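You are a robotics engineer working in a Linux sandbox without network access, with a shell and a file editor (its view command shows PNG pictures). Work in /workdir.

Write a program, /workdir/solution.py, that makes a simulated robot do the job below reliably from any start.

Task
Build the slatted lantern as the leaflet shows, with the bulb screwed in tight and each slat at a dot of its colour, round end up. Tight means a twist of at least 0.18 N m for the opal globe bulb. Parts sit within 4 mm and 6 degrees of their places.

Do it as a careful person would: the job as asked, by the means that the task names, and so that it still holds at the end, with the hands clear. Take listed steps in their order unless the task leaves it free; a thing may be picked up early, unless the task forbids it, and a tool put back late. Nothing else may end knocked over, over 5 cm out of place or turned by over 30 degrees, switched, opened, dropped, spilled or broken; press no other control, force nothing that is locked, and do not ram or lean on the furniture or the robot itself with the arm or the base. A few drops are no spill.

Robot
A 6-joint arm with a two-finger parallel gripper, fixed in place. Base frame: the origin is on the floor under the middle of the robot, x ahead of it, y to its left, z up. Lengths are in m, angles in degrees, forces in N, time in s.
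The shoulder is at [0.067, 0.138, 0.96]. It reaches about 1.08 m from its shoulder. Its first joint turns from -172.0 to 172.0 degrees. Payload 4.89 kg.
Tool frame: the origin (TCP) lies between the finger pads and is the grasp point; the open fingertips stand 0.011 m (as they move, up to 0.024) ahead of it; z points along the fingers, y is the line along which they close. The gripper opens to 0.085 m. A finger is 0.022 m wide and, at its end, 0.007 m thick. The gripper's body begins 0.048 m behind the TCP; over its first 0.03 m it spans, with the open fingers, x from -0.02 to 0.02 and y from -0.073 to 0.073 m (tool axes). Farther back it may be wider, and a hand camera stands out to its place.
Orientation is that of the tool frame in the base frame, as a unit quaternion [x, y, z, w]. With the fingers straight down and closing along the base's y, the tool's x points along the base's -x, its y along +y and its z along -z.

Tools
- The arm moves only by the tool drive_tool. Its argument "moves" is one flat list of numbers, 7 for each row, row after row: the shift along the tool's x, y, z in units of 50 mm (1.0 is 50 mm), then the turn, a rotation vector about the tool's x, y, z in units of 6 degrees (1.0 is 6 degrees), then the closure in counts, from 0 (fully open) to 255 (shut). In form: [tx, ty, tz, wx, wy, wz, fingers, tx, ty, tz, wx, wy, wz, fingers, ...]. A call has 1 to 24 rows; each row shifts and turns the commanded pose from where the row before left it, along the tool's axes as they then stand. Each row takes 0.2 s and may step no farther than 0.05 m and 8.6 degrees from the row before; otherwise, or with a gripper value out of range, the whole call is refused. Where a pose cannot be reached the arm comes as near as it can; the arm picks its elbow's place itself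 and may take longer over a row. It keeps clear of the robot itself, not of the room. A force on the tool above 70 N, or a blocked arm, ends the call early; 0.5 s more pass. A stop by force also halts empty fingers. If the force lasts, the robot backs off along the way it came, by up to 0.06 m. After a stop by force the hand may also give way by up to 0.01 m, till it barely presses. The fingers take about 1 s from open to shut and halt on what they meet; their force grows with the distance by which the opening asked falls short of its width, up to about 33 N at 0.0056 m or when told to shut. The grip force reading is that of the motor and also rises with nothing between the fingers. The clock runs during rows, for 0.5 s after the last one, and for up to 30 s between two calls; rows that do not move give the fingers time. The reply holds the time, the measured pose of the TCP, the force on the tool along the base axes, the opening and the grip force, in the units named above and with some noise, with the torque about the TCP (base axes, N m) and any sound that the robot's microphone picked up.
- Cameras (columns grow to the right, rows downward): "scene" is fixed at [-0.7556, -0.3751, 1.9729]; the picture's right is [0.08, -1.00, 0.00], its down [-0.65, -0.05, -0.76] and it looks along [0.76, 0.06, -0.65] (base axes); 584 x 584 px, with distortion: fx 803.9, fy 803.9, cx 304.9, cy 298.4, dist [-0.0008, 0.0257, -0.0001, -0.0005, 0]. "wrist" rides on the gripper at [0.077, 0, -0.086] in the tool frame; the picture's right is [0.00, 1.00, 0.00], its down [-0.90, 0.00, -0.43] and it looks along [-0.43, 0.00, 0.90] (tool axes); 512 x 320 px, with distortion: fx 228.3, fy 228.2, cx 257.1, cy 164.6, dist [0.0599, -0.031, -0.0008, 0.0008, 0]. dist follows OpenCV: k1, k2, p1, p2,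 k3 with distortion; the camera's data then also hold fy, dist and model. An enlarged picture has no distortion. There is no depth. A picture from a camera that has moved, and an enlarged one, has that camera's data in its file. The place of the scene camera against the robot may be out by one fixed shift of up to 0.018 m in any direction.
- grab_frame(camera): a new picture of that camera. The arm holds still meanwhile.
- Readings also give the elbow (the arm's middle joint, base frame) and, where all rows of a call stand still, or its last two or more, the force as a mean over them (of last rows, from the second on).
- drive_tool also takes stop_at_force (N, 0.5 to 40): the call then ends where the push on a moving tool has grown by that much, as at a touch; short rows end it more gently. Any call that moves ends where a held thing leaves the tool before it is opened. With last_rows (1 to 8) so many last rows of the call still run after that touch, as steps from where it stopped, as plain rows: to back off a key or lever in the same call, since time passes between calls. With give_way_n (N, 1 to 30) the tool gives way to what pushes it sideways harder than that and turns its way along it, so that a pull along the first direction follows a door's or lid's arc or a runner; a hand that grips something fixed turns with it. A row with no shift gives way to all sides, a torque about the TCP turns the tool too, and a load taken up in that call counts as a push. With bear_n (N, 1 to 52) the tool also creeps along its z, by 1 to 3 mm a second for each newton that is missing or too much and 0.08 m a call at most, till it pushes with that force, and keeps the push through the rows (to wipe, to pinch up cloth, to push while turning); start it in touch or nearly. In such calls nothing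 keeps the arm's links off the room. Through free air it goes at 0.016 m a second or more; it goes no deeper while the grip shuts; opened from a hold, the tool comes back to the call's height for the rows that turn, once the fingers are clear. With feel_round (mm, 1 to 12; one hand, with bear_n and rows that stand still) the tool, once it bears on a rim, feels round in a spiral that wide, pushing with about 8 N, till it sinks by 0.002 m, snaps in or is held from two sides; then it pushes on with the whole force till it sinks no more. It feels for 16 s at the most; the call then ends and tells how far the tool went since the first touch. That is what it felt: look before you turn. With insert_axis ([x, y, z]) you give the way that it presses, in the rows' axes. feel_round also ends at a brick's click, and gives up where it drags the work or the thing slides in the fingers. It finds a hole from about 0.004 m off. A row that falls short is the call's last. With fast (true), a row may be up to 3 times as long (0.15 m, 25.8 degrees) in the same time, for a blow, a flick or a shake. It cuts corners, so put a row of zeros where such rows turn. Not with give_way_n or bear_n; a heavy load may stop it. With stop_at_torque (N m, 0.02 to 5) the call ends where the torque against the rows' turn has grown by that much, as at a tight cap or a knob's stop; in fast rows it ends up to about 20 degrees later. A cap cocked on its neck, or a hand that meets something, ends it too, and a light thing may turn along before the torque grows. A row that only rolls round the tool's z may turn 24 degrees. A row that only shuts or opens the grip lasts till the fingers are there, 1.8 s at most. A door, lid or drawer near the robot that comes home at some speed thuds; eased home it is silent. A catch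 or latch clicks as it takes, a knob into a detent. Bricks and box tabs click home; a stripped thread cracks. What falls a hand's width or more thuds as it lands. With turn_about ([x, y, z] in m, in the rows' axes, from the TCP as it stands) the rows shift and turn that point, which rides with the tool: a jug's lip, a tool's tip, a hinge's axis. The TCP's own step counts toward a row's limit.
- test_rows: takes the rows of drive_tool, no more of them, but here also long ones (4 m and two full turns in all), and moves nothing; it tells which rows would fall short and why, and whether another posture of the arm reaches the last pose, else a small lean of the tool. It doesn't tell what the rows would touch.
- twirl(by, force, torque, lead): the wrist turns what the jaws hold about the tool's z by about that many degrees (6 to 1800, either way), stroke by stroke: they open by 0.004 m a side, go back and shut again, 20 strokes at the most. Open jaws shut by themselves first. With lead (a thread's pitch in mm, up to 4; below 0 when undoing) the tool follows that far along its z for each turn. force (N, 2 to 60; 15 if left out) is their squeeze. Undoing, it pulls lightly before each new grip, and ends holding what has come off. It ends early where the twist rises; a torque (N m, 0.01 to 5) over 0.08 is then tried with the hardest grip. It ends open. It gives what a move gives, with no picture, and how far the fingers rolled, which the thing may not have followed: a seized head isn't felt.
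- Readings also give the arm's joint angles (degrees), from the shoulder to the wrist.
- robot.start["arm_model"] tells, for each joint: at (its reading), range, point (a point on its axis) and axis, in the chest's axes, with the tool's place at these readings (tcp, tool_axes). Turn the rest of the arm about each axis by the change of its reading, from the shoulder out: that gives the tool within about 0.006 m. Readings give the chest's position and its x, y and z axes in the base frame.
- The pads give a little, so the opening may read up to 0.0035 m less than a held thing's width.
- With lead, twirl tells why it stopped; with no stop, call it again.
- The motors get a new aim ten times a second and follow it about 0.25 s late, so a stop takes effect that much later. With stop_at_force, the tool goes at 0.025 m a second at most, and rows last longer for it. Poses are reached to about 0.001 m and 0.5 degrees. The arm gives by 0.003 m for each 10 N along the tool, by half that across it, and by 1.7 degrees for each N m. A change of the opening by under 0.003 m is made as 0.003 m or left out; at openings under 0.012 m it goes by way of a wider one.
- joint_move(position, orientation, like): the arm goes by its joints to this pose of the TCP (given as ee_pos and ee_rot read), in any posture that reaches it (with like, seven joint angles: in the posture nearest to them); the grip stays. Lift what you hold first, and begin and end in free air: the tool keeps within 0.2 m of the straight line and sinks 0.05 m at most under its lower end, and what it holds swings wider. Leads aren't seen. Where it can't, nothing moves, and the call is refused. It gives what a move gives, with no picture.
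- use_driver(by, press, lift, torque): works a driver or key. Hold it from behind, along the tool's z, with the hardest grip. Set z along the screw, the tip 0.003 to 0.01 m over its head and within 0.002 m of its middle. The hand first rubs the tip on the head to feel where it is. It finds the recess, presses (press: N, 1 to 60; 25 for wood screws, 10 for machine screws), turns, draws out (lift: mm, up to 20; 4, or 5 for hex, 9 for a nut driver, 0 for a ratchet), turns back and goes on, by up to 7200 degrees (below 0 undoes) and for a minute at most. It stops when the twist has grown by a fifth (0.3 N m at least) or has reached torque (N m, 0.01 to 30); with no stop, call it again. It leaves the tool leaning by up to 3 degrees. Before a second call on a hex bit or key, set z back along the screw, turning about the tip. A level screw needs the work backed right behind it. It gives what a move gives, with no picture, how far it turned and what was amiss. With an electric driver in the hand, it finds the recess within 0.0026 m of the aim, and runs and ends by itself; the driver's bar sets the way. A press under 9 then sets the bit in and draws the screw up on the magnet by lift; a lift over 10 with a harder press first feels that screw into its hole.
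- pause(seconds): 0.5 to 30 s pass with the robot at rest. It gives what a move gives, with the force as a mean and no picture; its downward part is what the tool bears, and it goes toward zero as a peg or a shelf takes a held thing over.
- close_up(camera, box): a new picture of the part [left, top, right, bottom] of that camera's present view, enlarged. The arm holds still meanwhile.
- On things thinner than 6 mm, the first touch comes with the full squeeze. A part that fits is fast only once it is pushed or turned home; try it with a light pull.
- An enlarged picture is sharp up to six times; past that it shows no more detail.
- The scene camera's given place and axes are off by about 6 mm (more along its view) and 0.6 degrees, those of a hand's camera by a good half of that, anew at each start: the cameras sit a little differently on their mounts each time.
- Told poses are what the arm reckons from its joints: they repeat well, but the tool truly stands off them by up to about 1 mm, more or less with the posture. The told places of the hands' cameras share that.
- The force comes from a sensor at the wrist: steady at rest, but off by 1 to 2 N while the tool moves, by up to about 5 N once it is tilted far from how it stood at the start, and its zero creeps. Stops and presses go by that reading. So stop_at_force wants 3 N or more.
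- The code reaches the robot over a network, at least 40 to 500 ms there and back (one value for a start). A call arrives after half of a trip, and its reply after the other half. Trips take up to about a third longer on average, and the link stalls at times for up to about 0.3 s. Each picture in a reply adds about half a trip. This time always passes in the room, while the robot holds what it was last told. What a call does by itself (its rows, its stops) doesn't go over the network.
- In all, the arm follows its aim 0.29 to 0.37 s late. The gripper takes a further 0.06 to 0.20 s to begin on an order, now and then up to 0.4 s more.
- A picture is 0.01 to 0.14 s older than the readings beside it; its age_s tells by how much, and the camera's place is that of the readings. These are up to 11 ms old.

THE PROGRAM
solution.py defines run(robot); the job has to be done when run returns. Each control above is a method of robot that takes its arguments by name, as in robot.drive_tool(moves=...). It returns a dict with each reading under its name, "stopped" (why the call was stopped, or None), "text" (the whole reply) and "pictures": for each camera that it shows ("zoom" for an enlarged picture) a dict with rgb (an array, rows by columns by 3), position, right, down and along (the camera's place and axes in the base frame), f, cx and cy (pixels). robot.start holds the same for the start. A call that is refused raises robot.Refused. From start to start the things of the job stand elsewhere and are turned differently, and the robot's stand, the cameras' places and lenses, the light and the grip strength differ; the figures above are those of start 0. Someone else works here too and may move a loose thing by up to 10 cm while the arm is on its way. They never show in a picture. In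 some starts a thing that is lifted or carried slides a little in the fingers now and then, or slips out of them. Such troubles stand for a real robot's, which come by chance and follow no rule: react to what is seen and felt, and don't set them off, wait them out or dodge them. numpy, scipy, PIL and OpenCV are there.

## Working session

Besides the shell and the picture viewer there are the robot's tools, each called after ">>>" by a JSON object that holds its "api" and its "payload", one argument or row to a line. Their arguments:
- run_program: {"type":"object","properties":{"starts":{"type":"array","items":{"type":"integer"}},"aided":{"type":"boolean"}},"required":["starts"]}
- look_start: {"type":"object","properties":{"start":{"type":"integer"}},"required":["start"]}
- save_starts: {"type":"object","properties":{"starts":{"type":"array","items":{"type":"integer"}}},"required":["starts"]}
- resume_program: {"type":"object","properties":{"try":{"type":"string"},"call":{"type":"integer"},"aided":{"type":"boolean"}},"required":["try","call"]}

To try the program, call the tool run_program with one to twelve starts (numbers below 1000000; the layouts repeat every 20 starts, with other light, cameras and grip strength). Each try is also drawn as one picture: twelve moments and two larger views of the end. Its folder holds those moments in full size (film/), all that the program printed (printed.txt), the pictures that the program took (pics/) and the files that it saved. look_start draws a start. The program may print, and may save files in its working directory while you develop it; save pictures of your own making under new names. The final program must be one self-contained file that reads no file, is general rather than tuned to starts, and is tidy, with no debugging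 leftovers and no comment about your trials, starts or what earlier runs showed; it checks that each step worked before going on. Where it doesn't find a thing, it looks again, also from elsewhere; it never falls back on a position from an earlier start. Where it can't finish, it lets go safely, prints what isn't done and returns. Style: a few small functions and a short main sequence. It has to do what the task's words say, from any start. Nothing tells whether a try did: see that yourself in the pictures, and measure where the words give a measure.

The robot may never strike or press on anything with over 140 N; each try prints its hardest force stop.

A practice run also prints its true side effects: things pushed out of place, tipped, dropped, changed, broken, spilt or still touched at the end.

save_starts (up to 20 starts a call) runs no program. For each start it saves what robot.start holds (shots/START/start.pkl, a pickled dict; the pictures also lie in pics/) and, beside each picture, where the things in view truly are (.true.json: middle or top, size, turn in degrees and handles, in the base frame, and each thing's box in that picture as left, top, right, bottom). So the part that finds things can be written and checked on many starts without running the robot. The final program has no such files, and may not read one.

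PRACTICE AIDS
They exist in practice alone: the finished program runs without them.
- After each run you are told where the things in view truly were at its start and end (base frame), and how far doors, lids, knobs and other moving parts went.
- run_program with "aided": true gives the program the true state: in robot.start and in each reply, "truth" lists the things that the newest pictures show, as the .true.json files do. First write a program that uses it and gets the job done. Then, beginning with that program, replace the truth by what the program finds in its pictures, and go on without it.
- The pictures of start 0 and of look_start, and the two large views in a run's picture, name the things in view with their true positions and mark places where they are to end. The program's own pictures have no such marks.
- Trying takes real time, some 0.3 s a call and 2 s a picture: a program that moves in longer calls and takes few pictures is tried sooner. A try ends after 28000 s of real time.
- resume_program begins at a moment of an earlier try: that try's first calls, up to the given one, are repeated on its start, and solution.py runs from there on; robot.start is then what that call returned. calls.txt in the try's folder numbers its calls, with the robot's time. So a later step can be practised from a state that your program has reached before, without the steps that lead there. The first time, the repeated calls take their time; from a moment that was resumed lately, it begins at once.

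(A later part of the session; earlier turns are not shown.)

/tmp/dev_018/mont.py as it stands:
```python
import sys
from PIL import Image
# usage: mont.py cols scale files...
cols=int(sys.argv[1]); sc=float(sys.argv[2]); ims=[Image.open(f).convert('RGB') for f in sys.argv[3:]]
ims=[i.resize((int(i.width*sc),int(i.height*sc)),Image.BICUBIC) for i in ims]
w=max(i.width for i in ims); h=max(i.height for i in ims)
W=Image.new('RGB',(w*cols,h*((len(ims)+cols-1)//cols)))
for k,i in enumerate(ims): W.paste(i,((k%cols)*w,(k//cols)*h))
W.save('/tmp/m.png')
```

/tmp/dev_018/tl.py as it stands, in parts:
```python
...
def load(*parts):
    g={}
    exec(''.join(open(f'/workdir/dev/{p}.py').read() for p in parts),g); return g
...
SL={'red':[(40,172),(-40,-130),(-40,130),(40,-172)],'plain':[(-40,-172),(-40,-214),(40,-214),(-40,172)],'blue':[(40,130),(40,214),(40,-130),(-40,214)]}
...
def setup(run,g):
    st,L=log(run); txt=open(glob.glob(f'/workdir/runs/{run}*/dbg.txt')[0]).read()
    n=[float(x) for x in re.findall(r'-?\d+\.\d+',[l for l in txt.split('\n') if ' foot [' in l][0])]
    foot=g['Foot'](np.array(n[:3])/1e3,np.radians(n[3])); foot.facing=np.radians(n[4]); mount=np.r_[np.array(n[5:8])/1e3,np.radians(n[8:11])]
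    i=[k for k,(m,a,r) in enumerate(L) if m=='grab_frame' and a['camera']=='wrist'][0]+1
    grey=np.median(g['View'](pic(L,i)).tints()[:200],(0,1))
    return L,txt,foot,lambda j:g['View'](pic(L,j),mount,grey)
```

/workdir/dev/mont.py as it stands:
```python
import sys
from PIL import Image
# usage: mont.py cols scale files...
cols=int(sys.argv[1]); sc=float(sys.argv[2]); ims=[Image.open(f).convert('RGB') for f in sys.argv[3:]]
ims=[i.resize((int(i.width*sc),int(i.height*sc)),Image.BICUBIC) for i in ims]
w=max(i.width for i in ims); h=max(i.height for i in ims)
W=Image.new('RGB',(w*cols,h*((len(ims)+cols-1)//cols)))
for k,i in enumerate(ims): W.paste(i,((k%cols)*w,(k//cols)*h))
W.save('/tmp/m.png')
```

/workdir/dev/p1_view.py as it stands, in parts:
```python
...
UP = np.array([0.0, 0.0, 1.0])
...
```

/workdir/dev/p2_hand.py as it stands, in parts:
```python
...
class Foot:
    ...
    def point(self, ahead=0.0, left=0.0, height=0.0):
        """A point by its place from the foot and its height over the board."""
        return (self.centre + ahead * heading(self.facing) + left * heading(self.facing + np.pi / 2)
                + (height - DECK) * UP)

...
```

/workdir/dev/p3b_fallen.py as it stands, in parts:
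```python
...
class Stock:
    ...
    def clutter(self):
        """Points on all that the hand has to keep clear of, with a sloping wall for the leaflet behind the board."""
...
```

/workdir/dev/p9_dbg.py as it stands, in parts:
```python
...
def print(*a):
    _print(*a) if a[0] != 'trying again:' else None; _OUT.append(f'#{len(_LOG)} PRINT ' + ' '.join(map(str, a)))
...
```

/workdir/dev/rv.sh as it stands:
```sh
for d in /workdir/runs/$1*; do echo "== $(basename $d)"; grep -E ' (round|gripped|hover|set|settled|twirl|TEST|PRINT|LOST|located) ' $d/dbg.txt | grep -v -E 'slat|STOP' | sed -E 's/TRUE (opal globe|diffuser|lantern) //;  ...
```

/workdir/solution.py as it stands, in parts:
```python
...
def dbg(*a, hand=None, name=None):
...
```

>>> {"api": "run_program", "payload": {
  "starts": [1,5,7,17,18,19],
  "aided": true
}}

```text
start 1: the program ran to its end; ended at 3755 s after 2018 calls; force stops 0; side effects: none; picture: runs/029_start1/film.png
truly, at the start (base frame, m): diffuser tube middle [0.307, -0.562, 0.809], turned -135.0 degrees; red slat middle [0.722, -0.295, 0.834], turned -45.0 degrees; plain slat middle [0.422, -0.481, 0.834], turned -45.0 degrees; blue slat middle [0.692, -0.324, 0.834], turned -45.0 degrees; red slat middle [0.452, -0.452, 0.834], turned -45.0 degrees; plain slat middle [0.393, -0.511, 0.834], turned -45.0 degrees; blue slat middle [0.752, -0.265, 0.834], turned -45.0 degrees; red slat middle [0.636, -0.268, 0.834], turned -45.0 degrees; plain slat middle [0.449, -0.568, 0.834], turned -45.0 degrees; blue slat middle [0.509, -0.508, 0.834], turned -45.0 degrees; red slat middle [0.479, -0.538, 0.834], turned -45.0 degrees; plain slat middle [0.666, -0.238, 0.834], turned -45.0 degrees; blue slat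 middle [0.695, -0.208, 0.834], turned -45.0 degrees; lantern lid middle [0.414, -0.659, 0.782], turned -135.0 degrees; opal globe bulb middle [0.784, -0.17, 0.791], turned -135.0 degrees; lantern foot middle [0.59, -0.406, 0.791], turned -135.0 degrees
truly, at the end (base frame, m): diffuser tube middle [0.574, -0.385, 0.835], turned -144.0 degrees; red slat middle [0.615, -0.389, 0.786], turned -19.0 degrees; plain slat middle [0.47, -0.34, 0.76], turned -33.0 degrees; blue slat middle [0.696, -0.502, 0.741], turned 144.0 degrees; red slat middle [0.546, -0.353, 0.84], turned -138.0 degrees; plain slat middle [0.557, -0.354, 0.794], turned -49.0 degrees; blue slat middle [0.686, -0.498, 0.754], turned 165.0 degrees; red slat middle [0.605, -0.357, 0.84], turned -49.0 degrees; plain slat middle [0.675, -0.385, 0.777], turned 58.0 degrees; blue slat middle [0.687, -0.501, 0.743], turned 137.0 degrees; red slat middle [0.465, -0.416, 0.76], turned -25.0 degrees; plain slat middle [0.564, -0.351, 0.794], turned -49.0 degrees; blue slat middle [0.672, -0.488, 0.76], turned -177.0 degrees; lantern lid middle [0.386, -0.628, 0.782], turned -138.0 degrees; opal globe bulb middle [0.574, -0.384, 0.835], turned 43.0 degrees; lantern foot middle [0.574, -0.385, 0.791], turned -138.0 degrees
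not done: slats, lid (12 of the slats are not in their slots)

start 5: the program ran to its end; ended at 2709 s after 1364 calls; force stops 0; side effects: none; picture: runs/029_start5/film.png
truly, at the start (base frame, m): diffuser tube middle [0.342, -0.597, 0.809], turned -135.0 degrees; red slat middle [0.758, -0.33, 0.834], turned -45.0 degrees; plain slat middle [0.458, -0.517, 0.834], turned -45.0 degrees; blue slat middle [0.728, -0.36, 0.834], turned -45.0 degrees; red slat middle [0.487, -0.487, 0.834], turned -45.0 degrees; plain slat middle [0.428, -0.546, 0.834], turned -45.0 degrees; blue slat middle [0.787, -0.3, 0.834], turned -45.0 degrees; red slat middle [0.671, -0.303, 0.834], turned -45.0 degrees; plain slat middle [0.485, -0.603, 0.834], turned -45.0 degrees; blue slat middle [0.544, -0.544, 0.834], turned -45.0 degrees; red slat middle [0.514, -0.573, 0.834], turned -45.0 degrees; plain slat middle [0.701, -0.273, 0.834], turned -45.0 degrees; blue slat middle [0.731, -0.244, 0.834], turned -45.0 degrees; lantern lid middle [0.45, -0.694, 0.782], turned -135.0 degrees; opal globe bulb middle [0.819, -0.205, 0.791], turned -135.0 degrees; lantern foot middle [0.625, -0.441, 0.791], turned -135.0 degrees
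truly, at the end (base frame, m): diffuser tube middle [0.625, -0.442, 0.835], turned -161.0 degrees; plain slat middle [0.582, -0.431, 0.84], turned -104.0 degrees; blue slat middle [0.665, -0.43, 0.84], turned -74.0 degrees; red slat middle [0.594, -0.412, 0.84], turned -134.0 degrees; blue slat middle [0.585, -0.453, 0.84], turned -74.0 degrees; red slat middle [0.654, -0.411, 0.84], turned -44.0 degrees; plain slat middle [0.615, -0.482, 0.84], turned 166.0 degrees; blue slat middle [0.613, -0.401, 0.84], turned 17.0 degrees; red slat middle [0.596, -0.472, 0.84], turned -44.0 degrees; plain slat middle [0.635, -0.4, 0.84], turned -13.0 degrees; lantern lid middle [0.625, -0.442, 0.924], turned -135.0 degrees; lantern foot middle [0.625, -0.441, 0.791], turned -134.0 degrees; grey craft board middle [0.618, -0.434, 0.76], turned -135.0 degrees

start 7: the program ran to its end; ended at 6488 s after 3083 calls; force stops 0; side effects: none; picture: runs/029_start7/film.png
truly, at the start (base frame, m): diffuser tube middle [0.272, -0.455, 0.809], turned -135.0 degrees; red slat middle [0.687, -0.188, 0.834], turned -45.0 degrees; plain slat middle [0.387, -0.375, 0.834], turned -45.0 degrees; blue slat middle [0.657, -0.218, 0.834], turned -45.0 degrees; red slat middle [0.417, -0.345, 0.834], turned -45.0 degrees; plain slat middle [0.357, -0.405, 0.834], turned -45.0 degrees; blue slat middle [0.717, -0.159, 0.834], turned -45.0 degrees; red slat middle [0.601, -0.162, 0.834], turned -45.0 degrees; plain slat middle [0.414, -0.461, 0.834], turned -45.0 degrees; blue slat middle [0.473, -0.402, 0.834], turned -45.0 degrees; red slat middle [0.444, -0.432, 0.834], turned -45.0 degrees; plain slat middle [0.63, -0.132, 0.834], turned -45.0 degrees; blue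 slat middle [0.66, -0.102, 0.834], turned -45.0 degrees; lantern lid middle [0.379, -0.553, 0.782], turned -135.0 degrees; opal globe bulb middle [0.748, -0.063, 0.791], turned -135.0 degrees; lantern foot middle [0.554, -0.3, 0.791], turned -135.0 degrees
truly, at the end (base frame, m): diffuser tube middle [0.555, -0.301, 0.835], turned -166.0 degrees; red slat middle [0.584, -0.271, 0.84], turned -45.0 degrees; plain slat middle [0.514, -0.29, 0.84], turned -105.0 degrees; blue slat middle [0.646, -0.271, 0.784], turned -155.0 degrees; red slat middle [0.524, -0.33, 0.84], turned -45.0 degrees; plain slat middle [0.597, -0.312, 0.84], turned -105.0 degrees; blue slat middle [0.515, -0.311, 0.84], turned -75.0 degrees; red slat middle [0.525, -0.271, 0.84], turned -135.0 degrees; plain slat middle [0.543, -0.341, 0.84], turned -16.0 degrees; blue slat middle [0.544, -0.26, 0.84], turned 15.0 degrees; red slat middle [0.585, -0.331, 0.84], turned -135.0 degrees; plain slat middle [0.565, -0.26, 0.84], turned -16.0 degrees; blue slat middle [0.565, -0.341, 0.84], turned 16.0 degrees; lantern lid middle [0.379, -0.553, 0.782], turned -135.0 degrees; opal globe bulb middle [0.555, -0.3, 0.835], turned 50.0 degrees; lantern foot middle [0.554, -0.301, 0.791], turned -135.0 degrees
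not done: slats, lid (1 of the slats are not in their slots)

start 17: the program ran to its end; ended at 5314 s after 2329 calls; force stops 0; side effects: none; picture: runs/029_start17/film.png
truly, at the start (base frame, m): diffuser tube middle [0.272, -0.385, 0.809], turned -135.0 degrees; red slat middle [0.687, -0.118, 0.834], turned -45.0 degrees; plain slat middle [0.387, -0.304, 0.834], turned -45.0 degrees; blue slat middle [0.657, -0.147, 0.834], turned -45.0 degrees; red slat middle [0.417, -0.275, 0.834], turned -45.0 degrees; plain slat middle [0.357, -0.334, 0.834], turned -45.0 degrees; blue slat middle [0.717, -0.088, 0.834], turned -45.0 degrees; red slat middle [0.601, -0.091, 0.834], turned -45.0 degrees; plain slat middle [0.414, -0.391, 0.834], turned -45.0 degrees; blue slat middle [0.473, -0.331, 0.834], turned -45.0 degrees; red slat middle [0.444, -0.361, 0.834], turned -45.0 degrees; plain slat middle [0.63, -0.061, 0.834], turned -45.0 degrees; blue slat middle [0.66, -0.032, 0.834], turned -45.0 degrees; lantern lid middle [0.379, -0.482, 0.782], turned -135.0 degrees; opal globe bulb middle [0.748, 0.007, 0.791], turned -135.0 degrees
truly, at the end (base frame, m): diffuser tube middle [0.554, -0.23, 0.835], turned -135.0 degrees; red slat middle [0.584, -0.258, 0.84], turned -134.0 degrees; plain slat middle [0.513, -0.219, 0.84], turned -104.0 degrees; blue slat middle [0.594, -0.218, 0.84], turned -74.0 degrees; red slat middle [0.524, -0.2, 0.84], turned -134.0 degrees; plain slat middle [0.544, -0.27, 0.84], turned -15.0 degrees; blue slat middle [0.514, -0.241, 0.84], turned -75.0 degrees; red slat middle [0.584, -0.199, 0.84], turned -44.0 degrees; plain slat middle [0.595, -0.239, 0.84], turned 76.0 degrees; blue slat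 middle [0.543, -0.189, 0.84], turned 16.0 degrees; red slat middle [0.525, -0.26, 0.84], turned -44.0 degrees; plain slat middle [0.564, -0.189, 0.84], turned -14.0 degrees; blue slat middle [0.566, -0.27, 0.84], turned 16.0 degrees; lantern lid middle [0.312, -0.393, 0.786], turned -136.0 degrees; opal globe bulb middle [0.554, -0.229, 0.835], turned 53.0 degrees; lantern foot middle [0.554, -0.229, 0.791], turned -134.0 degrees
not done: lid (the lid is not in its place)

start 18: the program ran to its end; ended at 6603 s after 3494 calls; force stops 0; side effects: none; picture: runs/029_start18/film.png
truly, at the start (base frame, m): diffuser tube middle [0.378, -0.42, 0.809], turned -135.0 degrees; red slat middle [0.793, -0.153, 0.834], turned -45.0 degrees; plain slat middle [0.493, -0.34, 0.834], turned -45.0 degrees; blue slat middle [0.763, -0.183, 0.834], turned -45.0 degrees; red slat middle [0.523, -0.31, 0.834], turned -45.0 degrees; plain slat middle [0.463, -0.37, 0.834], turned -45.0 degrees; blue slat middle [0.823, -0.123, 0.834], turned -45.0 degrees; red slat middle [0.707, -0.126, 0.834], turned -45.0 degrees; plain slat middle [0.52, -0.426, 0.834], turned -45.0 degrees; blue slat middle [0.579, -0.367, 0.834], turned -45.0 degrees; red slat middle [0.55, -0.396, 0.834], turned -45.0 degrees; plain slat middle [0.736, -0.097, 0.834], turned -45.0 degrees; blue slat middle [0.766, -0.067, 0.834], turned -45.0 degrees; lantern lid middle [0.485, -0.518, 0.782], turned -135.0 degrees; opal globe bulb middle [0.855, -0.028, 0.791], turned -135.0 degrees; lantern foot middle [0.66, -0.264, 0.791], turned -135.0 degrees
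truly, at the end (base frame, m): diffuser tube middle [0.661, -0.264, 0.835], turned -136.0 degrees; red slat middle [0.69, -0.294, 0.84], turned -134.0 degrees; plain slat middle [0.58, -0.297, 0.763], turned 14.0 degrees; blue slat middle [0.701, -0.253, 0.84], turned -75.0 degrees; red slat middle [0.631, -0.234, 0.84], turned -134.0 degrees; plain slat middle [0.65, -0.304, 0.84], turned 164.0 degrees; blue slat middle [0.62, -0.275, 0.84], turned -75.0 degrees; red slat middle [0.69, -0.234, 0.84], turned -45.0 degrees; plain slat middle [0.62, -0.253, 0.84], turned 75.0 degrees; blue slat middle [0.65, -0.223, 0.84], turned 14.0 degrees; red slat middle [0.631, -0.294, 0.84], turned -46.0 degrees; plain slat middle [0.672, -0.223, 0.84], turned -15.0 degrees; blue slat middle [0.671, -0.304, 0.84], turned -164.0 degrees; lantern lid middle [0.485, -0.518, 0.782], turned -135.0 degrees; opal globe bulb middle [0.661, -0.263, 0.835], turned 52.0 degrees; lantern foot middle [0.661, -0.264, 0.791], turned -135.0 degrees
not done: slats, lid (1 of the slats are not in their slots)

start 19: the program ran to its end; ended at 415 s after 199 calls; force stops 0; side effects: none; picture: runs/029_start19/film.png
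truly, at the start (base frame, m): diffuser tube middle [0.236, -0.491, 0.809], turned -135.0 degrees; red slat middle [0.652, -0.224, 0.834], turned -45.0 degrees; plain slat middle [0.352, -0.411, 0.834], turned -45.0 degrees; blue slat middle [0.622, -0.254, 0.834], turned -45.0 degrees; red slat middle [0.381, -0.381, 0.834], turned -45.0 degrees; plain slat middle [0.322, -0.44, 0.834], turned -45.0 degrees; blue slat middle [0.681, -0.194, 0.834], turned -45.0 degrees; red slat middle [0.565, -0.197, 0.834], turned -45.0 degrees; plain slat middle [0.379, -0.497, 0.834], turned -45.0 degrees; blue slat middle [0.438, -0.437, 0.834], turned -45.0 degrees; red slat middle [0.408, -0.467, 0.834], turned -45.0 degrees; plain slat middle [0.595, -0.167, 0.834], turned -45.0 degrees; blue slat middle [0.625, -0.138, 0.834], turned -45.0 degrees; lantern lid middle [0.344, -0.588, 0.782], turned -135.0 degrees; opal globe bulb middle [0.713, -0.099, 0.791], turned -135.0 degrees; lantern foot middle [0.519, -0.335, 0.791], turned -135.0 degrees
truly, at the end (base frame, m): diffuser tube middle [0.258, -0.447, 0.812], turned -162.0 degrees; red slat middle [0.651, -0.224, 0.834], turned -45.0 degrees; plain slat middle [0.351, -0.411, 0.834], turned -45.0 degrees; blue slat middle [0.622, -0.254, 0.834], turned -45.0 degrees; red slat middle [0.381, -0.381, 0.834], turned -45.0 degrees; plain slat middle [0.322, -0.441, 0.834], turned -45.0 degrees; blue slat middle [0.681, -0.194, 0.834], turned -45.0 degrees; red slat middle [0.565, -0.197, 0.834], turned -45.0 degrees; plain slat middle [0.378, -0.497, 0.834], turned -45.0 degrees; blue slat middle [0.438, -0.438, 0.834], turned -45.0 degrees; red slat middle [0.408, -0.467, 0.834], turned -45.0 degrees; plain slat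 middle [0.595, -0.168, 0.834], turned -45.0 degrees; blue slat middle [0.624, -0.138, 0.834], turned -45.0 degrees; lantern lid middle [0.344, -0.588, 0.782], turned -135.0 degrees; opal globe bulb middle [0.519, -0.335, 0.835], turned 48.0 degrees; lantern foot middle [0.519, -0.335, 0.791], turned -133.0 degrees
not done: tube, slats, lid (the tube is not in its place)
```

```bash
sh /workdir/dev/rv.sh 029 | grep -v -E 'located|TEST drop|round (bulb|tube|lid) [01]\.[6-9]' | cut -c1-110
```

```text
== 029_start1
#37 round mean [784.06 -168.98 806.15] rise 3.50
#40 gripped | w 33.7 bulb [-0.41 -0.11 19.30] tilt 0 
#44 hover | w 33.7 bulb [-0.27 0.74 18.40] tilt 0 
#46 set [-0.13 -0.32 2.55] [0.00 -0.10 0.60] | w 33.7 bulb [-0.13 0.60 18.70] tilt 0 
#49 settled | w 41.9 bulb [0.58 -0.25 18.80] tilt 0 
#51 twirl 521.00  torque asked for | w 49.2 bulb [0.66 0.20 20.20] tilt 0 
#61 round mean [589.43 -405.81 850.15] rise 2.92
#82 round mean [306.28 -561.35 859.36] rise 2.55
#85 gripped | w 56.4 tube [0.74 0.03 29.00] tilt 0 
#87 TEST fall tube
#88 LOST | w 51.7 tube [-6.21 -5.55 59.91] tilt 0 
#94 round tube 0.26 [603.47 -393.52 885.36] 26.28 1.54
#113 round mean [347.90 -466.03 859.36] rise 2.53
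#116 gripped | w 56.8 tube [-0.37 0.00 30.30] tilt 0 
#120 hover | w 56.8 tube [-1.31 -0.27 30.49] tilt 0 
#123 set [-0.49 0.80 0.04] [0.30 0.10 1.30] | w 56.8 tube [-0.60 0.69 30.40] tilt 0 
#133 round mean [589.40 -405.17 885.36] rise 2.79
#271 TEST drag 5
#389 ! the hand met something on its way down
#427 TEST drag 6
#492 ! the hand did not arrive (None)
#553 TEST drag 8
#840 TEST drag 9
#903 ! the hand met something on its way down
== 029_start17
#37 round mean [748.88 6.88 804.96] rise 2.31
#40 gripped | w 33.7 bulb [1.38 -0.37 19.60] tilt 0 
#44 hover | w 33.7 bulb [1.59 0.41 19.00] tilt 0 
#46 set [1.06 -0.07 4.44] [-0.50 0.80 1.50] | w 33.7 bulb [1.31 0.69 19.40] tilt 0 
#49 settled | w 42.2 bulb [0.03 1.54 18.20] tilt 0 
#51 twirl 540.00  torque asked for | w 48.3 bulb [-0.26 0.66 20.41] tilt 0 
#61 round mean [554.24 -230.15 848.96] rise 1.60
#82 round mean [271.29 -385.58 857.68] rise 1.77
#85 gripped | w 56.4 tube [1.08 0.12 28.50] tilt 0 
#87 TEST fall tube
#88 LOST | w 51.7 tube [1.76 -5.26 58.53] tilt 0 
#94 round tube 0.26 [567.85 -220.46 883.68] 27.19 2.05
#113 round mean [439.56 -152.85 857.68] rise 1.38
#116 gripped | w 56.4 tube [1.33 0.45 29.00] tilt 0 
#120 hover | w 56.4 tube [1.05 -0.11 28.80] tilt 0 
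#123 set [0.25 -0.39 0.32] [-0.30 0.20 1.50] | w 56.4 tube [1.40 0.52 29.00] tilt 0 
#133 round mean [553.59 -230.50 883.68] rise 1.94
#408 TEST drag 10
#711 TEST drag 11
#1018 TEST drag 12
#1323 TEST drag 13
#1692 ! the hand did not arrive (stopped in row 4: the held thing left the tool; the commanded pose is now the
#1730 TEST drag 17
== 029_start18
#37 round mean [854.88 -27.56 805.05] rise 2.46
#40 gripped | w 33.6 bulb [-0.45 -0.07 19.10] tilt 0 
#44 hover | w 33.6 bulb [0.11 0.21 18.60] tilt 0 
#46 set [0.16 -0.20 3.25] [-0.10 -0.30 0.00] | w 33.6 bulb [-0.60 0.12 18.30] tilt 0 
#49 settled | w 42.4 bulb [-0.60 0.12 18.40] tilt 0 
#51 twirl 526.00  torque asked for | w 49.2 bulb [0.47 1.18 20.61] tilt 0 
#61 round mean [660.33 -264.25 849.05] rise 2.26
#82 round mean [377.16 -419.80 857.99] rise 2.27
#85 gripped | w 56.4 tube [-0.35 0.17 28.80] tilt 0 
#87 TEST fall tube
#88 LOST | w 51.7 tube [-0.19 -6.19 57.89] tilt 0 
#94 round tube 0.27 [668.68 -253.77 883.99] 22.99 1.12
#113 round mean [496.26 -236.84 857.99] rise 1.73
#116 gripped | w 56.4 tube [-0.22 -0.23 28.70] tilt 0 
#120 hover | w 56.4 tube [-0.29 -0.14 33.00] tilt 0 
#123 set [-0.22 -0.60 4.51] [0.80 0.20 0.40] | w 56.4 tube [0.30 0.11 33.50] tilt 0 
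#133 round mean [660.11 -265.07 883.99] rise 2.06
#367 TEST drag 8
#535 TEST drag 9
#830 TEST drag 10
#1125 TEST drag 11
#1532 TEST drag 16
== 029_start19
#37 round mean [713.33 -97.02 805.28] rise 1.84
#40 gripped | w 33.6 bulb [-0.55 -0.53 19.50] tilt 1 
#44 hover | w 33.6 bulb [-0.05 -0.88 19.20] tilt 1 
#46 set [0.08 -0.83 3.52] [-0.20 -1.00 1.20] | w 33.6 bulb [-0.76 -0.84 18.80] tilt 0 
#49 settled | w 42.0 bulb [-1.73 -2.35 18.00] tilt 0 
#51 twirl 521.00  torque asked for | w 48.8 bulb [-0.14 -0.77 18.79] tilt 0 
#61 round mean [519.04 -333.94 849.28] rise 1.27
#82 round mean [236.40 -489.87 858.21] rise 1.24
#85 gripped | w 56.4 tube [0.28 -0.10 28.70] tilt 0 
#87 TEST fall tube
#88 LOST | w 51.7 tube [-20.39 -13.94 55.37] tilt 8 
#94 round tube 0.22 [526.97 -328.07 884.21] 27.11 1.93
#113 ! the tube is not to be seen
#113 LOST | w 85.2 tube [5.25 -1.11 126.39] tilt 7 
#119 round tube 0.23 [526.86 -326.19 884.21] 25.56 1.71
#138 ! the tube is not to be seen
#138 LOST | w 85.2 tube [5.92 -1.49 126.78] tilt 7 
#144 round tube 0.24 [525.23 -326.39 884.21] 27.27 1.84
#163 ! the tube is not to be seen
#163 LOST | w 85.2 tube [5.07 -2.10 126.79] tilt 7 
#169 round tube 0.24 [523.21 -325.18 884.21] 25.87 1.43
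== 029_start5
#37 round mean [819.40 -205.77 804.78] rise 2.26
#40 gripped | w 33.6 bulb [1.00 -0.39 18.80] tilt 0 
#44 hover | w 33.6 bulb [0.51 0.25 18.50] tilt 0 
#46 set [0.43 -0.42 3.32] [-0.30 0.00 0.40] | w 33.6 bulb [1.07 0.53 18.10] tilt 0 
#49 settled | w 42.4 bulb [1.15 0.46 18.10] tilt 0 
#51 twirl 538.00  torque asked for | w 49.2 bulb [1.07 0.51 19.18] tilt 0 
#61 round mean [625.16 -442.39 848.78] rise 1.94
#82 round mean [341.92 -598.09 857.79] rise 1.53
#85 gripped | w 56.4 tube [1.30 -0.22 28.90] tilt 0 
#87 TEST fall tube
#88 LOST | w 51.7 tube [-13.75 -10.52 55.88] tilt 6 
#94 round tube 0.24 [636.18 -436.34 883.79] 24.34 1.84
#113 round mean [370.91 -526.46 857.79] rise 1.98
#116 gripped | w 56.9 tube [0.34 0.40 28.10] tilt 0 
#120 hover | w 56.9 tube [0.53 0.28 27.50] tilt 0 
#123 set [0.32 0.05 -0.89] [-0.20 -0.10 1.70] | w 56.9 tube [0.53 -0.01 27.90] tilt 0 
#133 round mean [625.18 -443.16 883.79] rise 1.78
#405 TEST drag 10
#410 ! the hand met something on its way down
#448 TEST drag 11
#453 ! the hand met something on its way down
#491 TEST drag 12
#496 ! the hand met something on its way down
== 029_start7
#37 round mean [749.07 -64.00 805.55] rise 3.78
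#40 gripped | w 33.6 bulb [0.54 0.48 20.40] tilt 0 
#44 hover | w 33.6 bulb [0.37 -0.32 20.00] tilt 0 
#46 set [-0.01 -0.15 3.95] [0.10 0.60 0.20] | w 33.6 bulb [0.69 -0.47 19.50] tilt 0 
#49 settled | w 42.0 bulb [0.62 -0.26 18.70] tilt 0 
#51 twirl 537.00  torque asked for | w 49.1 bulb [1.19 1.35 20.98] tilt 0 
#61 round mean [554.45 -300.85 849.55] rise 3.03
#82 round mean [271.47 -456.37 858.83] rise 2.85
#85 gripped | w 56.4 tube [0.81 0.53 29.30] tilt 0 
#87 TEST fall tube
#88 LOST | w 51.7 tube [-12.29 -6.98 58.06] tilt 2 
#94 round tube 0.32 [566.05 -295.37 884.83] 26.41 2.56
#113 round mean [317.44 -366.90 858.83] rise 2.53
#116 gripped | w 57.3 tube [-0.23 0.58 30.10] tilt 0 
#120 hover | w 57.3 tube [0.09 -0.25 30.60] tilt 0 
#123 set [-0.86 0.51 0.37] [-0.20 0.00 0.90] | w 57.3 tube [-0.20 0.64 30.20] tilt 0 
#133 round mean [554.71 -301.30 884.83] rise 2.91
#246 TEST drag 4
#465 TEST drag 6
#759 TEST drag 7
#1052 TEST drag 8
#1345 TEST drag 9
#1665 TEST drag 11
#1989 TEST drag 13
```

```bash
cd /workdir/dev; cat > ev.sh <<'E'
for d in /workdir/runs/$1*; do echo "== $(basename $d)"; grep -E '^#[0-9]+ (SLOT.*RESCUE|fallen|edge grip|at grip|laid|drag|pressed|dragged|PRINT|inserted (-|[0-9]\.|10))' $d/dbg.txt | sed -E 's/PRINT trying again: /! /; s/the hand did not arrive //; s/: the held thing left the tool//; s/ \| w .*//; s/\.([0-9])[0-9]\b/.\1/g' | cut -c1-${2:-150} | head -${3:-40}; done
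E
sh ev.sh 029_start1/ 140 24;  sh ev.sh 029_start5 140 34; sh ev.sh 029_start7 140 26
```

```text
== calls.txt
== dbg.txt
== film
== film.png
== log.pkl
== pics
== printed.txt
== solution.py
== 029_start5
#88 ! (TEST drop carry row 1)
#258 ! (TEST drop gripped row 2)
#286 ! (TEST drop gripped row 2)
#367 ! (TEST drop carry row 3)
#385 SLOT 8 plain RESCUE
#405 fallen plain 0.3 [532.6 -574.9 826.4] tilt 24.5 way 51.2 true [([0.533, -0.574, 0.827], 25)]
#406 drag [-30.0 0.0 0.0] [0.3 8.7 -5.5] tilt 20.0
#410 ! the hand met something on its way down
#428 SLOT 8 plain RESCUE
#448 fallen plain 0.3 [533.3 -574.8 827.6] tilt 24.1 way 53.3 true [([0.533, -0.574, 0.828], 25)]
#449 drag [-30.0 0.0 0.0] [1.3 8.9 -5.6] tilt 20.0
#453 ! the hand met something on its way down
#471 SLOT 8 plain RESCUE
#491 fallen plain 0.3 [535.4 -576.3 826.6] tilt 25.2 way 45.9 true [([0.535, -0.575, 0.827], 25)]
#492 drag [-25.9 -15.0 0.0] [0.5 9.0 -5.6] tilt 20.0
#496 ! the hand met something on its way down
#540 ! (TEST drop carry row 0)
#558 SLOT 8 plain RESCUE
#578 fallen plain 0.6 [562.3 -562.7 764.1] tilt 87.6 way 45.6 true [([0.562, -0.562, 0.763], 88)]
#579 drag [-0.0 -60.0 0.0] [-1.6 25.7 -57.3] tilt 20.0
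#585 pressed [0.7 -0.4 -0.1] [-1.1 -0.4 3.5]
#586 dragged [0.4 -60.2 -0.0] [-1.2 0.1 2.4]
#621 fallen plain 0.7 [562.7 -566.0 764.3] tilt 87.7 way 45.8 true [([0.563, -0.565, 0.763], 88)]
#639 drag [-0.0 -60.0 0.0] [-1.6 25.7 -57.4] tilt 20.0
#645 pressed [0.7 -0.0 -0.9] [-1.4 0.1 3.4]
#646 dragged [0.9 -58.9 -0.7] [-0.9 0.4 3.2]
#681 fallen plain 0.6 [561.8 -567.2 761.1] tilt 90.1 way -134.1 true [([0.562, -0.565, 0.7], 90)]
#699 drag [-0.0 -60.0 0.0] [1.6 25.8 58.3] tilt 20.0
#705 pressed [0.2 0.3 -0.2] [-0.9 -0.3 4.0]
#706 dragged [0.4 -59.9 -0.7] [-0.8 0.2 2.9]
#741 fallen plain 0.6 [562.7 -570.5 760.8] tilt 89.6 way 46.0 true [([0.563, -0.569, 0.7], 90)]
#761 drag [15.0 -25.9 0.0] [-1.6 25.8 -58.2] tilt 20.0
#767 pressed [1.1 -0.7 0.2] [-0.9 -0.2 4.4]
#768 dragged [16.0 -26.5 0.3] [-1.5 -0.3 2.9]
== 029_start7
#88 ! (TEST drop carry row 2)
#156 ! (TEST drop carry row 3)
#226 SLOT 4 red RESCUE
#246 fallen red 0.4 [551.4 -234.3 768.9] tilt 86.4 way -163.5 true [([0.551, -0.233, 0.767], 87)]
#247 drag [0.0 60.0 0.0] [1.6 25.8 60.0] tilt 20.0
#254 pressed [-0.1 -0.2 -6.1] [-1.2 0.9 3.3]
#255 dragged [-0.1 59.9 -7.2] [-0.2 -0.1 0.0]
#290 fallen red 0.3 [550.4 -236.2 768.8] tilt 88.9 way -173.4 true [([0.5, -0.235, 0.768], 89)]
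#301 drag [0.0 60.0 0.0] [-4.0 24.9 65.8] tilt 40.1
#307 pressed [-0.5 0.8 -4.9] [-0.8 1.7 -0.1]
#308 dragged [-0.2 61.2 -4.2] [-0.1 0.2 -1.4]
#343 fallen red 0.3 [550.0 -235.8 768.6] tilt 89.7 way -177.5 true [([0.5, -0.234, 0.768], 90)]
#357 edge grip [0.0 19.4 68.8] tilt 44.7 way -104.9
#362 at grip [-0.1 -0.3 -0.4] [0.2 1.5 -1.0]
#371 laid [-0.5 -0.3 -0.5] [0.3 0.1 0.1]
#383 fallen red 0.7 [403.8 -537.7 796.2] tilt 61.9 way -148.4 true [([0.404, -0.536, 0.795], 62)]
#389 at grip [-0.2 0.3 -1.8] [0.5 1.7 -1.4]
#427 ! (TEST drop carry row 4)
#445 SLOT 10 red RESCUE
#465 fallen red 0.5 [524.8 -386.7 778.7] tilt 76.5 way 44.7 true [([0.525, -0.385, 0.777], 78)]
#466 drag [30.0 -51.9 0.0] [2.2 25.0 66.5] tilt 20.0
#473 pressed [0.8 -0.7 -5.1] [0.5 -3.1 4.1]
#474 dragged [30.5 -51.4 -6.7] [0.2 -0.1 0.3]
#509 fallen red 0.5 [530.6 -394.1 776.1] tilt 79.8 way 45.3 true [([0.5, -0.393, 0.776], 80)]
#520 drag [30.0 -51.9 0.0] [2.2 25.5 3.9] tilt 20.0
#526 pressed [0.8 -0.2 1.0] [0.2 -0.2 2.5]grep: /workdir/runs/029_start1/calls.txt/dbg.txt: Not a directory
grep: /workdir/runs/029_start1/dbg.txt/dbg.txt: Not a directory
grep: /workdir/runs/029_start1/film/dbg.txt: No such file or directory
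grep: /workdir/runs/029_start1/film.png/dbg.txt: Not a directory
grep: /workdir/runs/029_start1/log.pkl/dbg.txt: Not a directory
grep: /workdir/runs/029_start1/pics/dbg.txt: No such file or directory
grep: /workdir/runs/029_start1/printed.txt/dbg.txt: Not a directory
grep: /workdir/runs/029_start1/solution.py/dbg.txt: Not a directory
```

```bash
cd /workdir/dev; sed -i 's#runs/$1\*#runs/$1#' ev.sh; cat x_pinch.py; sh ev.sh 029_start1 130 30; grep -n -B3 -A12 'did not arrive (None)' ../runs/029_start1/dbg.txt | cut -c1-170 | head -30
```

```text
def run(robot):
    hand = Hand(robot); hand.opening = 0.026
    top = hand.aim.copy(); base = hand.aim_turn; tip = top + base.apply([0, 0, 0.024])
    def truth():
        r = robot.grab_frame(camera="wrist")
        return [(x["centre"], x["tilt"]) for x in r["truth"] if x["name"] == "blue slat" and x["tilt"] > 2]
    print([(t["name"], t.get("size"), t.get("top"), t.get("centre")) for t in robot.start["truth"] if "board" in t["name"] or "leaflet" in t["name"]])
    for slant, press, ask in ((0, 10, 0.0165), (0, 10, 0.0), (-15, 1, 0.016), (-30, 1, 0.016), (-45, 1, 0.016), (-45, 4, 0.016), (-45, 4, 0.0), (20, 2, 0.016)):
        turn = base * Rotation.from_euler("y", -slant, degrees=True)
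        corner = turn.apply([[0.011, 0, 0.024], [-0.011, 0, 0.024]]); corner = corner[corner[:, 2].argmin()]
        start = tip - corner - base.apply([0.01, 0, 0]) * 0
        hand.move(start, turn=turn)
        hand.feel(start - 0.014 * UP, 3, step=0.001)
        z = hand.place[2]
        hand.move(hand.aim - 0.001 * press * UP, rest=3)
        f = hand.force[2]
        w = hand.grip(ask)
        s = f"slant {slant} press {press} ask {ask} z0 {z + corner[2]:.4f} f {f} -> w {w} dz {hand.place[2] - z:.4f} f {hand.force[2]} grip {hand.reading['grip_force']}"
        st = hand.move(hand.aim + 0.02 * UP, step=0.005)
        print(s, "| lifted", hand.width, (st or "")[:30], truth())
        hand.feel(start - 0.014 * UP, 3, step=0.002)
        hand.grip(0.026)
        hand.move(start)
== 029_start1
#88 ! (TEST drop carry row 2)
#211 ! (TEST drop carry row 3)
#233 ! the red slat is not where it was seen
#251 SLOT 7 red RESCUE
#271 fallen red 0.6 [502.5 -474.3 776.9] tilt 78.1 way 42.6 true [([0.503, -0.474, 0.775], 79)]
#272 drag [-30.0 51.9 0.0] [4.9 23.5 -20.3] tilt 40.1
#278 pressed [0.6 -0.5 0.7] [-2.0 -1.3 0.8]
#279 dragged [-15.0 26.0 1.6] [-1.5 -1.2 -0.9]
#314 fallen red 0.5 [490.0 -455.8 776.4] tilt 79.4 way 49.4 true [([0.4, -0.455, 0.774], 80)]
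#325 drag [-30.0 51.9 0.0] [4.3 23.7 -20.3] tilt 40.1
#331 pressed [-0.2 0.8 0.2] [-1.7 -1.4 1.1]
#332 dragged [-10.2 18.8 0.8] [-1.5 -0.7 -0.7]
#367 fallen red 0.4 [481.5 -443.2 774.5] tilt 81.7 way 53.3 true [([0.482, -0.443, 0.773], 82)]
#386 edge grip [0.0 20.8 -7.7] tilt 28.3 way -104.9
#389 ! the hand met something on its way down
#407 SLOT 1 red RESCUE
#427 fallen red 0.4 [481.5 -443.0 775.2] tilt 81.8 way 53.3 true [([0.482, -0.443, 0.773], 82)]
#428 drag [15.0 25.9 0.0] [0.0 23.2 -26.6] tilt 0.0
#434 pressed [0.5 0.5 4.7] [-0.2 0.2 1.8]
#435 dragged [16.0 26.3 4.7] [-0.6 -0.1 0.6]
#470 fallen red 0.5 [478.4 -440.5 765.8] tilt 86.9 way 57.1 true [([0.479, -0.441, 0.764], 87)]
#489 edge grip [0.0 20.8 -7.7] tilt 23.0 way -119.9
#492 ! (None)
#515 ! the red slat is not where it was seen
#533 SLOT 1 red RESCUE
#553 fallen red 0.5 [478.6 -440.6 766.0] tilt 86.9 way 57.1 true [([0.479, -0.441, 0.764], 87)]
#554 drag [-30.0 51.9 0.0] [5.9 24.8 64.3] tilt 40.1
#560 pressed [-0.3 0.0 -0.9] [-0.6 -1.5 2.0]
#561 dragged [-30.6 52.6 -1.2] [-0.1 -1.4 0.0]
#596 fallen red 0.5 [484.4 -442.0 765.9] tilt 87.0 way 66.3 true [([0.485, -0.442, 0.764], 87)]
429-#488 workable 208 13.76
430-#489 workable 1 6.29
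431-#489 edge grip [0.00 20.84 -7.70] tilt 23.01 way -119.95
432:#492 PRINT trying again: the hand did not arrive (None)
433-#492 LOST | w 28.7 p [465.30 -463.30 862.50] TRUE red slat inhand [11.90 10.61 100.66] tilt 87 yaw -33.0
434-#494 STOP stopped in row 1: the force on the tool changed by
435-#499 standing [0.00 0.46 0.00 0.17 0.79 0.01 0.00 0.00 0.00 0.00 0.00 0.00]
436-#511 stock {'red': 3, 'plain': 4, 'blue': 4} 17
437-#511 SLOT 1 red 
438-#515 slat red [490.56 -365.80 909.21] -48.29 0.00 0.06
439-#515 PRINT trying again: the red slat is not where it was seen
440-#515 LOST | w 13.5 p [457.70 -420.90 959.70] TRUE plain slat inhand [-4.41 -67.07 125.66] tilt 2 yaw -46.0
441-#521 standing [0.00 0.48 0.00 0.14 0.80 0.00 0.00 0.00 0.00 0.00 0.00 0.00]
442-#533 stock {'red': 2, 'plain': 4, 'blue': 4} 16
443-#533 SLOT 1 red RESCUE
444-#545 streak 0.44
```

View /workdir/runs/029_start1/film.png

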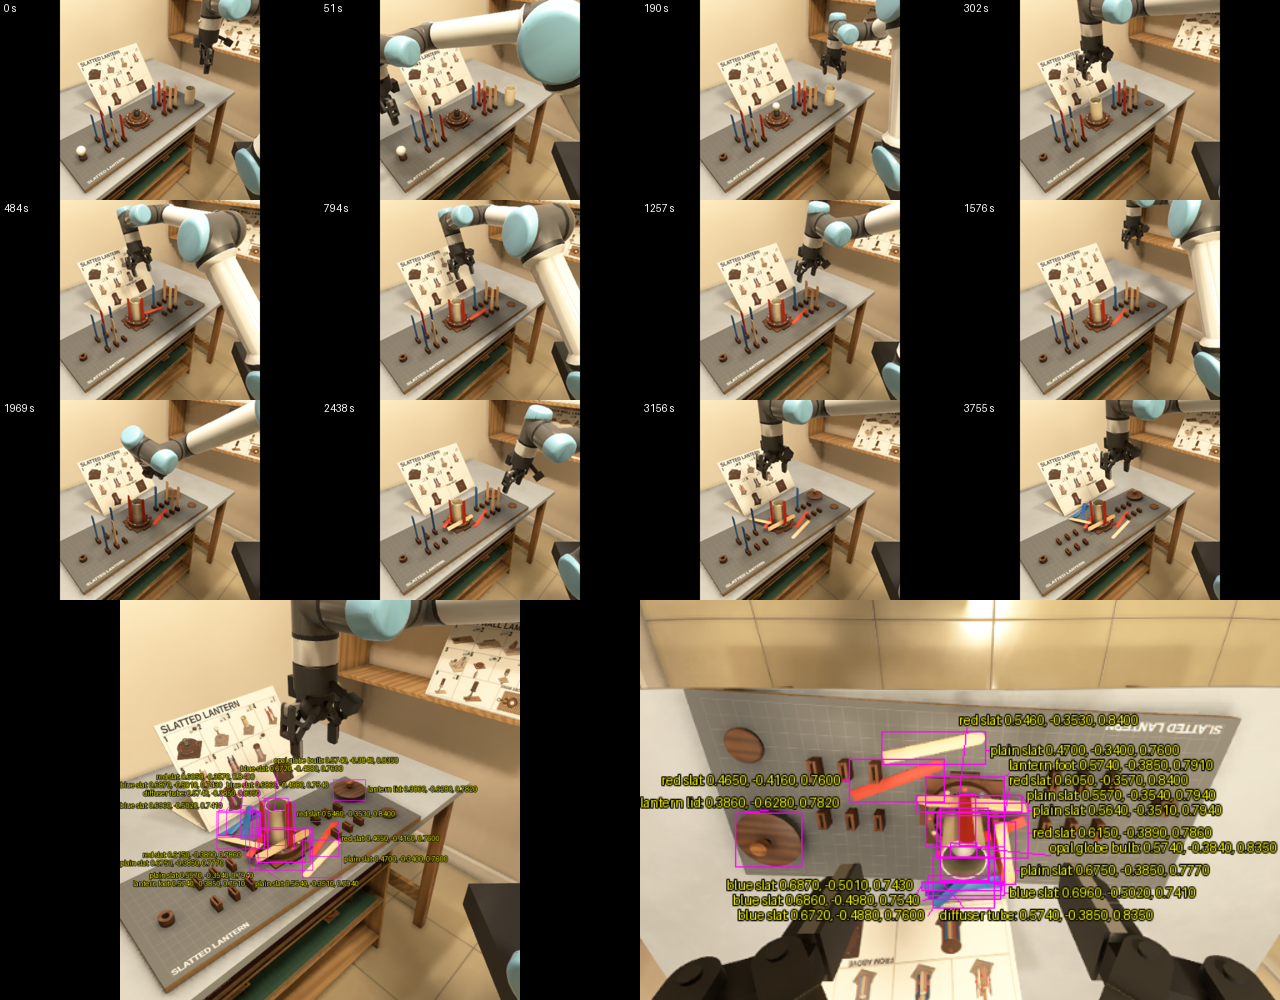

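```bash
cd /workdir/dev; cat > /tmp/c.py <<'E'
from tl import *
g=load('p1_view','p2_hand','p3_find','p3b_fallen'); g['dbg']=lambda *a,**k:None; UP=g['UP']
out=[]
for d in sorted(glob.glob('/workdir/runs/02[269]_start*')):
    run=d.split('/')[-1]; txt=open(d+'/dbg.txt').read()
    if 'RESCUE' not in txt: continue
    L,txt,foot,view=setup(run,g); filled=np.zeros(12,bool); fresh=False; first=None
    fl=[l for l in txt.split('\n') if ' foot [' in l]; n=[float(x) for x in re.findall(r'-?\d+\.\d+',fl[-1])]; foot.centre=np.array(n[:3])/1e3; foot.angle=np.radians(n[3])
    i0=[k for k,(m,a,r) in enumerate(L) if m=='close_up'][1:8]
    foot.colours=g['read_dots'](foot,[(view(k+1),0,0) for k in i0])
    for l in txt.split('\n'):
        if ' standing ' in l: filled=np.array(l.split('[')[1][:-1].split(),float)>.6
        if ' stock ' in l: si=int(l.split()[0][1:])
        if re.search(r'SLOT \d+ \w+ $',l): fresh=True
        m=re.match(r'#(\d+) fallen (\w+) (\S+) \[(.*?)\] tilt (\S+) way (\S+) true (.*)',l)
        if m and fresh and float(m[3])>.2:
            mid=np.array(m[4].split(),float)/1e3; T=eval(m[7])
            if not T or min(np.linalg.norm(mid-c) for c,_ in T)>.008 or any(o['run']==run and np.linalg.norm(o['mid']-mid)<.07 and o['col']==m[2] for o in out): continue
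            fresh=False
            if run=='029_start1' and int(m[1])>300: continue
            t,w=np.radians([float(m[5]),float(m[6])]); way=np.array([np.sin(t)*np.cos(w),np.sin(t)*np.sin(w),np.cos(t)])
            vs=[view(si-2*k) for k in range(6)]; sp=g['spot_slats'](vs,foot)
            P=lambda u,v: foot.point()+((u-25)*U+v*V)/1e3
            slats={c:[P(u,v)+.15*UP for u,v in SL[c] if any(cc==c and np.linalg.norm(tp-P(u,v)-.15*UP)<.011 for cc,tp in sp)] for c in SL}
            out.append(dict(run=run,i=int(m[1]),col=m[2],mid=mid,way=way,filled=filled.copy(),slats=slats,foot=(foot.centre,foot.angle,foot.facing,foot.colours),holders=[P(u,v) for c in SL for u,v in SL[c]],lid=P(80,-304),stands=[P(-5,304),P(-65,-310)]))
pickle.dump(out,open('/tmp/falls.pkl','wb')); print(len(out))
E
/tmp/py /tmp/c.py; cat > /tmp/d.py <<'E'
from tl import *
g=load('p1_view','p2_hand','p3_find','p3b_fallen','p4_build'); F=[]; g['dbg']=lambda *a,**k:F.append(a); UP=g['UP']
class H:
    def reaches(s,*p,turn): return True
def stock_of(o):
    f=g['Foot'](o['foot'][0],o['foot'][1]); f.facing,f.colours=o['foot'][2:]; s=g['Stock'](f); s.holders,s.stands,s.lid,s.slats,s.filled=o['holders'],o['stands'],o['lid'],o['slats'],o['filled']; return s
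if __name__=='__main__':
  for o in pickle.load(open('/tmp/falls.pkl','rb')):
    s=stock_of(o); pose=o['mid'],g['lying'](o['way']); d=o['mid']-s.foot.point(); cl=s.clutter()
    best=max(g['room'](cl,min(g['lower_end'](*pose),s.foot.board),x) for x in g['edge_grips'](*pose) if g['handy'](x))
    face=next(g['workable'](H(),s,g['face_grips'](*pose),.001),None)
    plan=g['plan_prop'](H(),s,pose)
    print(o['run'],o['i'],o['col'],'u %d v %d z %d'%(d@U*1e3+25,d@V*1e3,d[2]*1e3),'way',np.array([o['way']@U,o['way']@V,o['way'][2]]),'in',s.filled.sum(),'room %.0f'%(best*1e3),'FACE'*bool(face),'ok' if plan else 'NOPLAN')
E
/tmp/py /tmp/d.py
```

```text
22
022_start3 338 plain u -26 v -130 z 24 way [-0.02  1.   -0.01] in 7 room 9  ok
022_start6 465 blue u -40 v 94 z 3 way [-0.74 -0.67  0.01] in 11 room 12  ok
026_start2 140 red u -36 v 48 z 21 way [ 0.22 -0.95  0.23] in 0 room 3  ok
026_start2 280 red u -50 v -35 z 2 way [-0.12  0.99 -0.  ] in 2 room -1  NOPLAN
026_start2 642 red u 87 v -271 z 36 way [-0.23 -0.86  0.45] in 5 room 16 FACE ok
026_start2 744 plain u 31 v -68 z 69 way [0.01 0.38 0.93] in 7 room 12  ok
026_start2 943 blue u -8 v 92 z 6 way [-0.47 -0.88  0.05] in 11 room 3  ok
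026_start5 457 red u -51 v 44 z 3 way [-0.06 -1.    0.  ] in 5 room 10  ok
026_start6 304 red u 37 v -141 z 76 way [0.01 0.2  0.98] in 2 room 4  ok
029_start17 408 plain u 72 v -85 z 16 way [-0.01  0.99  0.17] in 6 room -3  NOPLAN
029_start17 1730 blue u 104 v 35 z 2 way [ 0.43 -0.9   0.  ] in 7 room 3  ok
029_start17 1990 plain u 80 v -272 z 37 way [ 0.   -0.89  0.46] in 9 room 19 FACE ok
029_start17 2093 blue u 141 v -82 z 2 way [ 0.64 -0.77 -0.01] in 11 room 2  ok
029_start18 367 plain u -41 v -42 z 8 way [-0.01  1.    0.08] in 5 room 3  ok
029_start18 1532 plain u -54 v 52 z 8 way [-0.16  0.98 -0.07] in 6 room 6  NOPLAN
029_start18 3374 blue u -10 v 131 z 3 way [-0.4  -0.92  0.01] in 10 room 5  ok
029_start5 405 plain u 53 v -158 z 68 way [-0.05  0.41  0.91] in 6 room 22  ok
029_start5 578 plain u 65 v -129 z 6 way [-0.01  1.    0.04] in 7 room 0  NOPLAN
029_start7 246 red u -24 v 44 z 10 way [-0.48 -0.88  0.06] in 2 room -2  NOPLAN
029_start7 465 red u 64 v -82 z 19 way [0.   0.97 0.23] in 3 room -17  NOPLAN
029_start7 2511 red u 136 v -153 z 2 way [-0.01  1.   -0.  ] in 6 room 11  ok
029_start7 2694 red u 86 v -274 z 37 way [-0.22 -0.86  0.47] in 7 room 20 FACE ok
```

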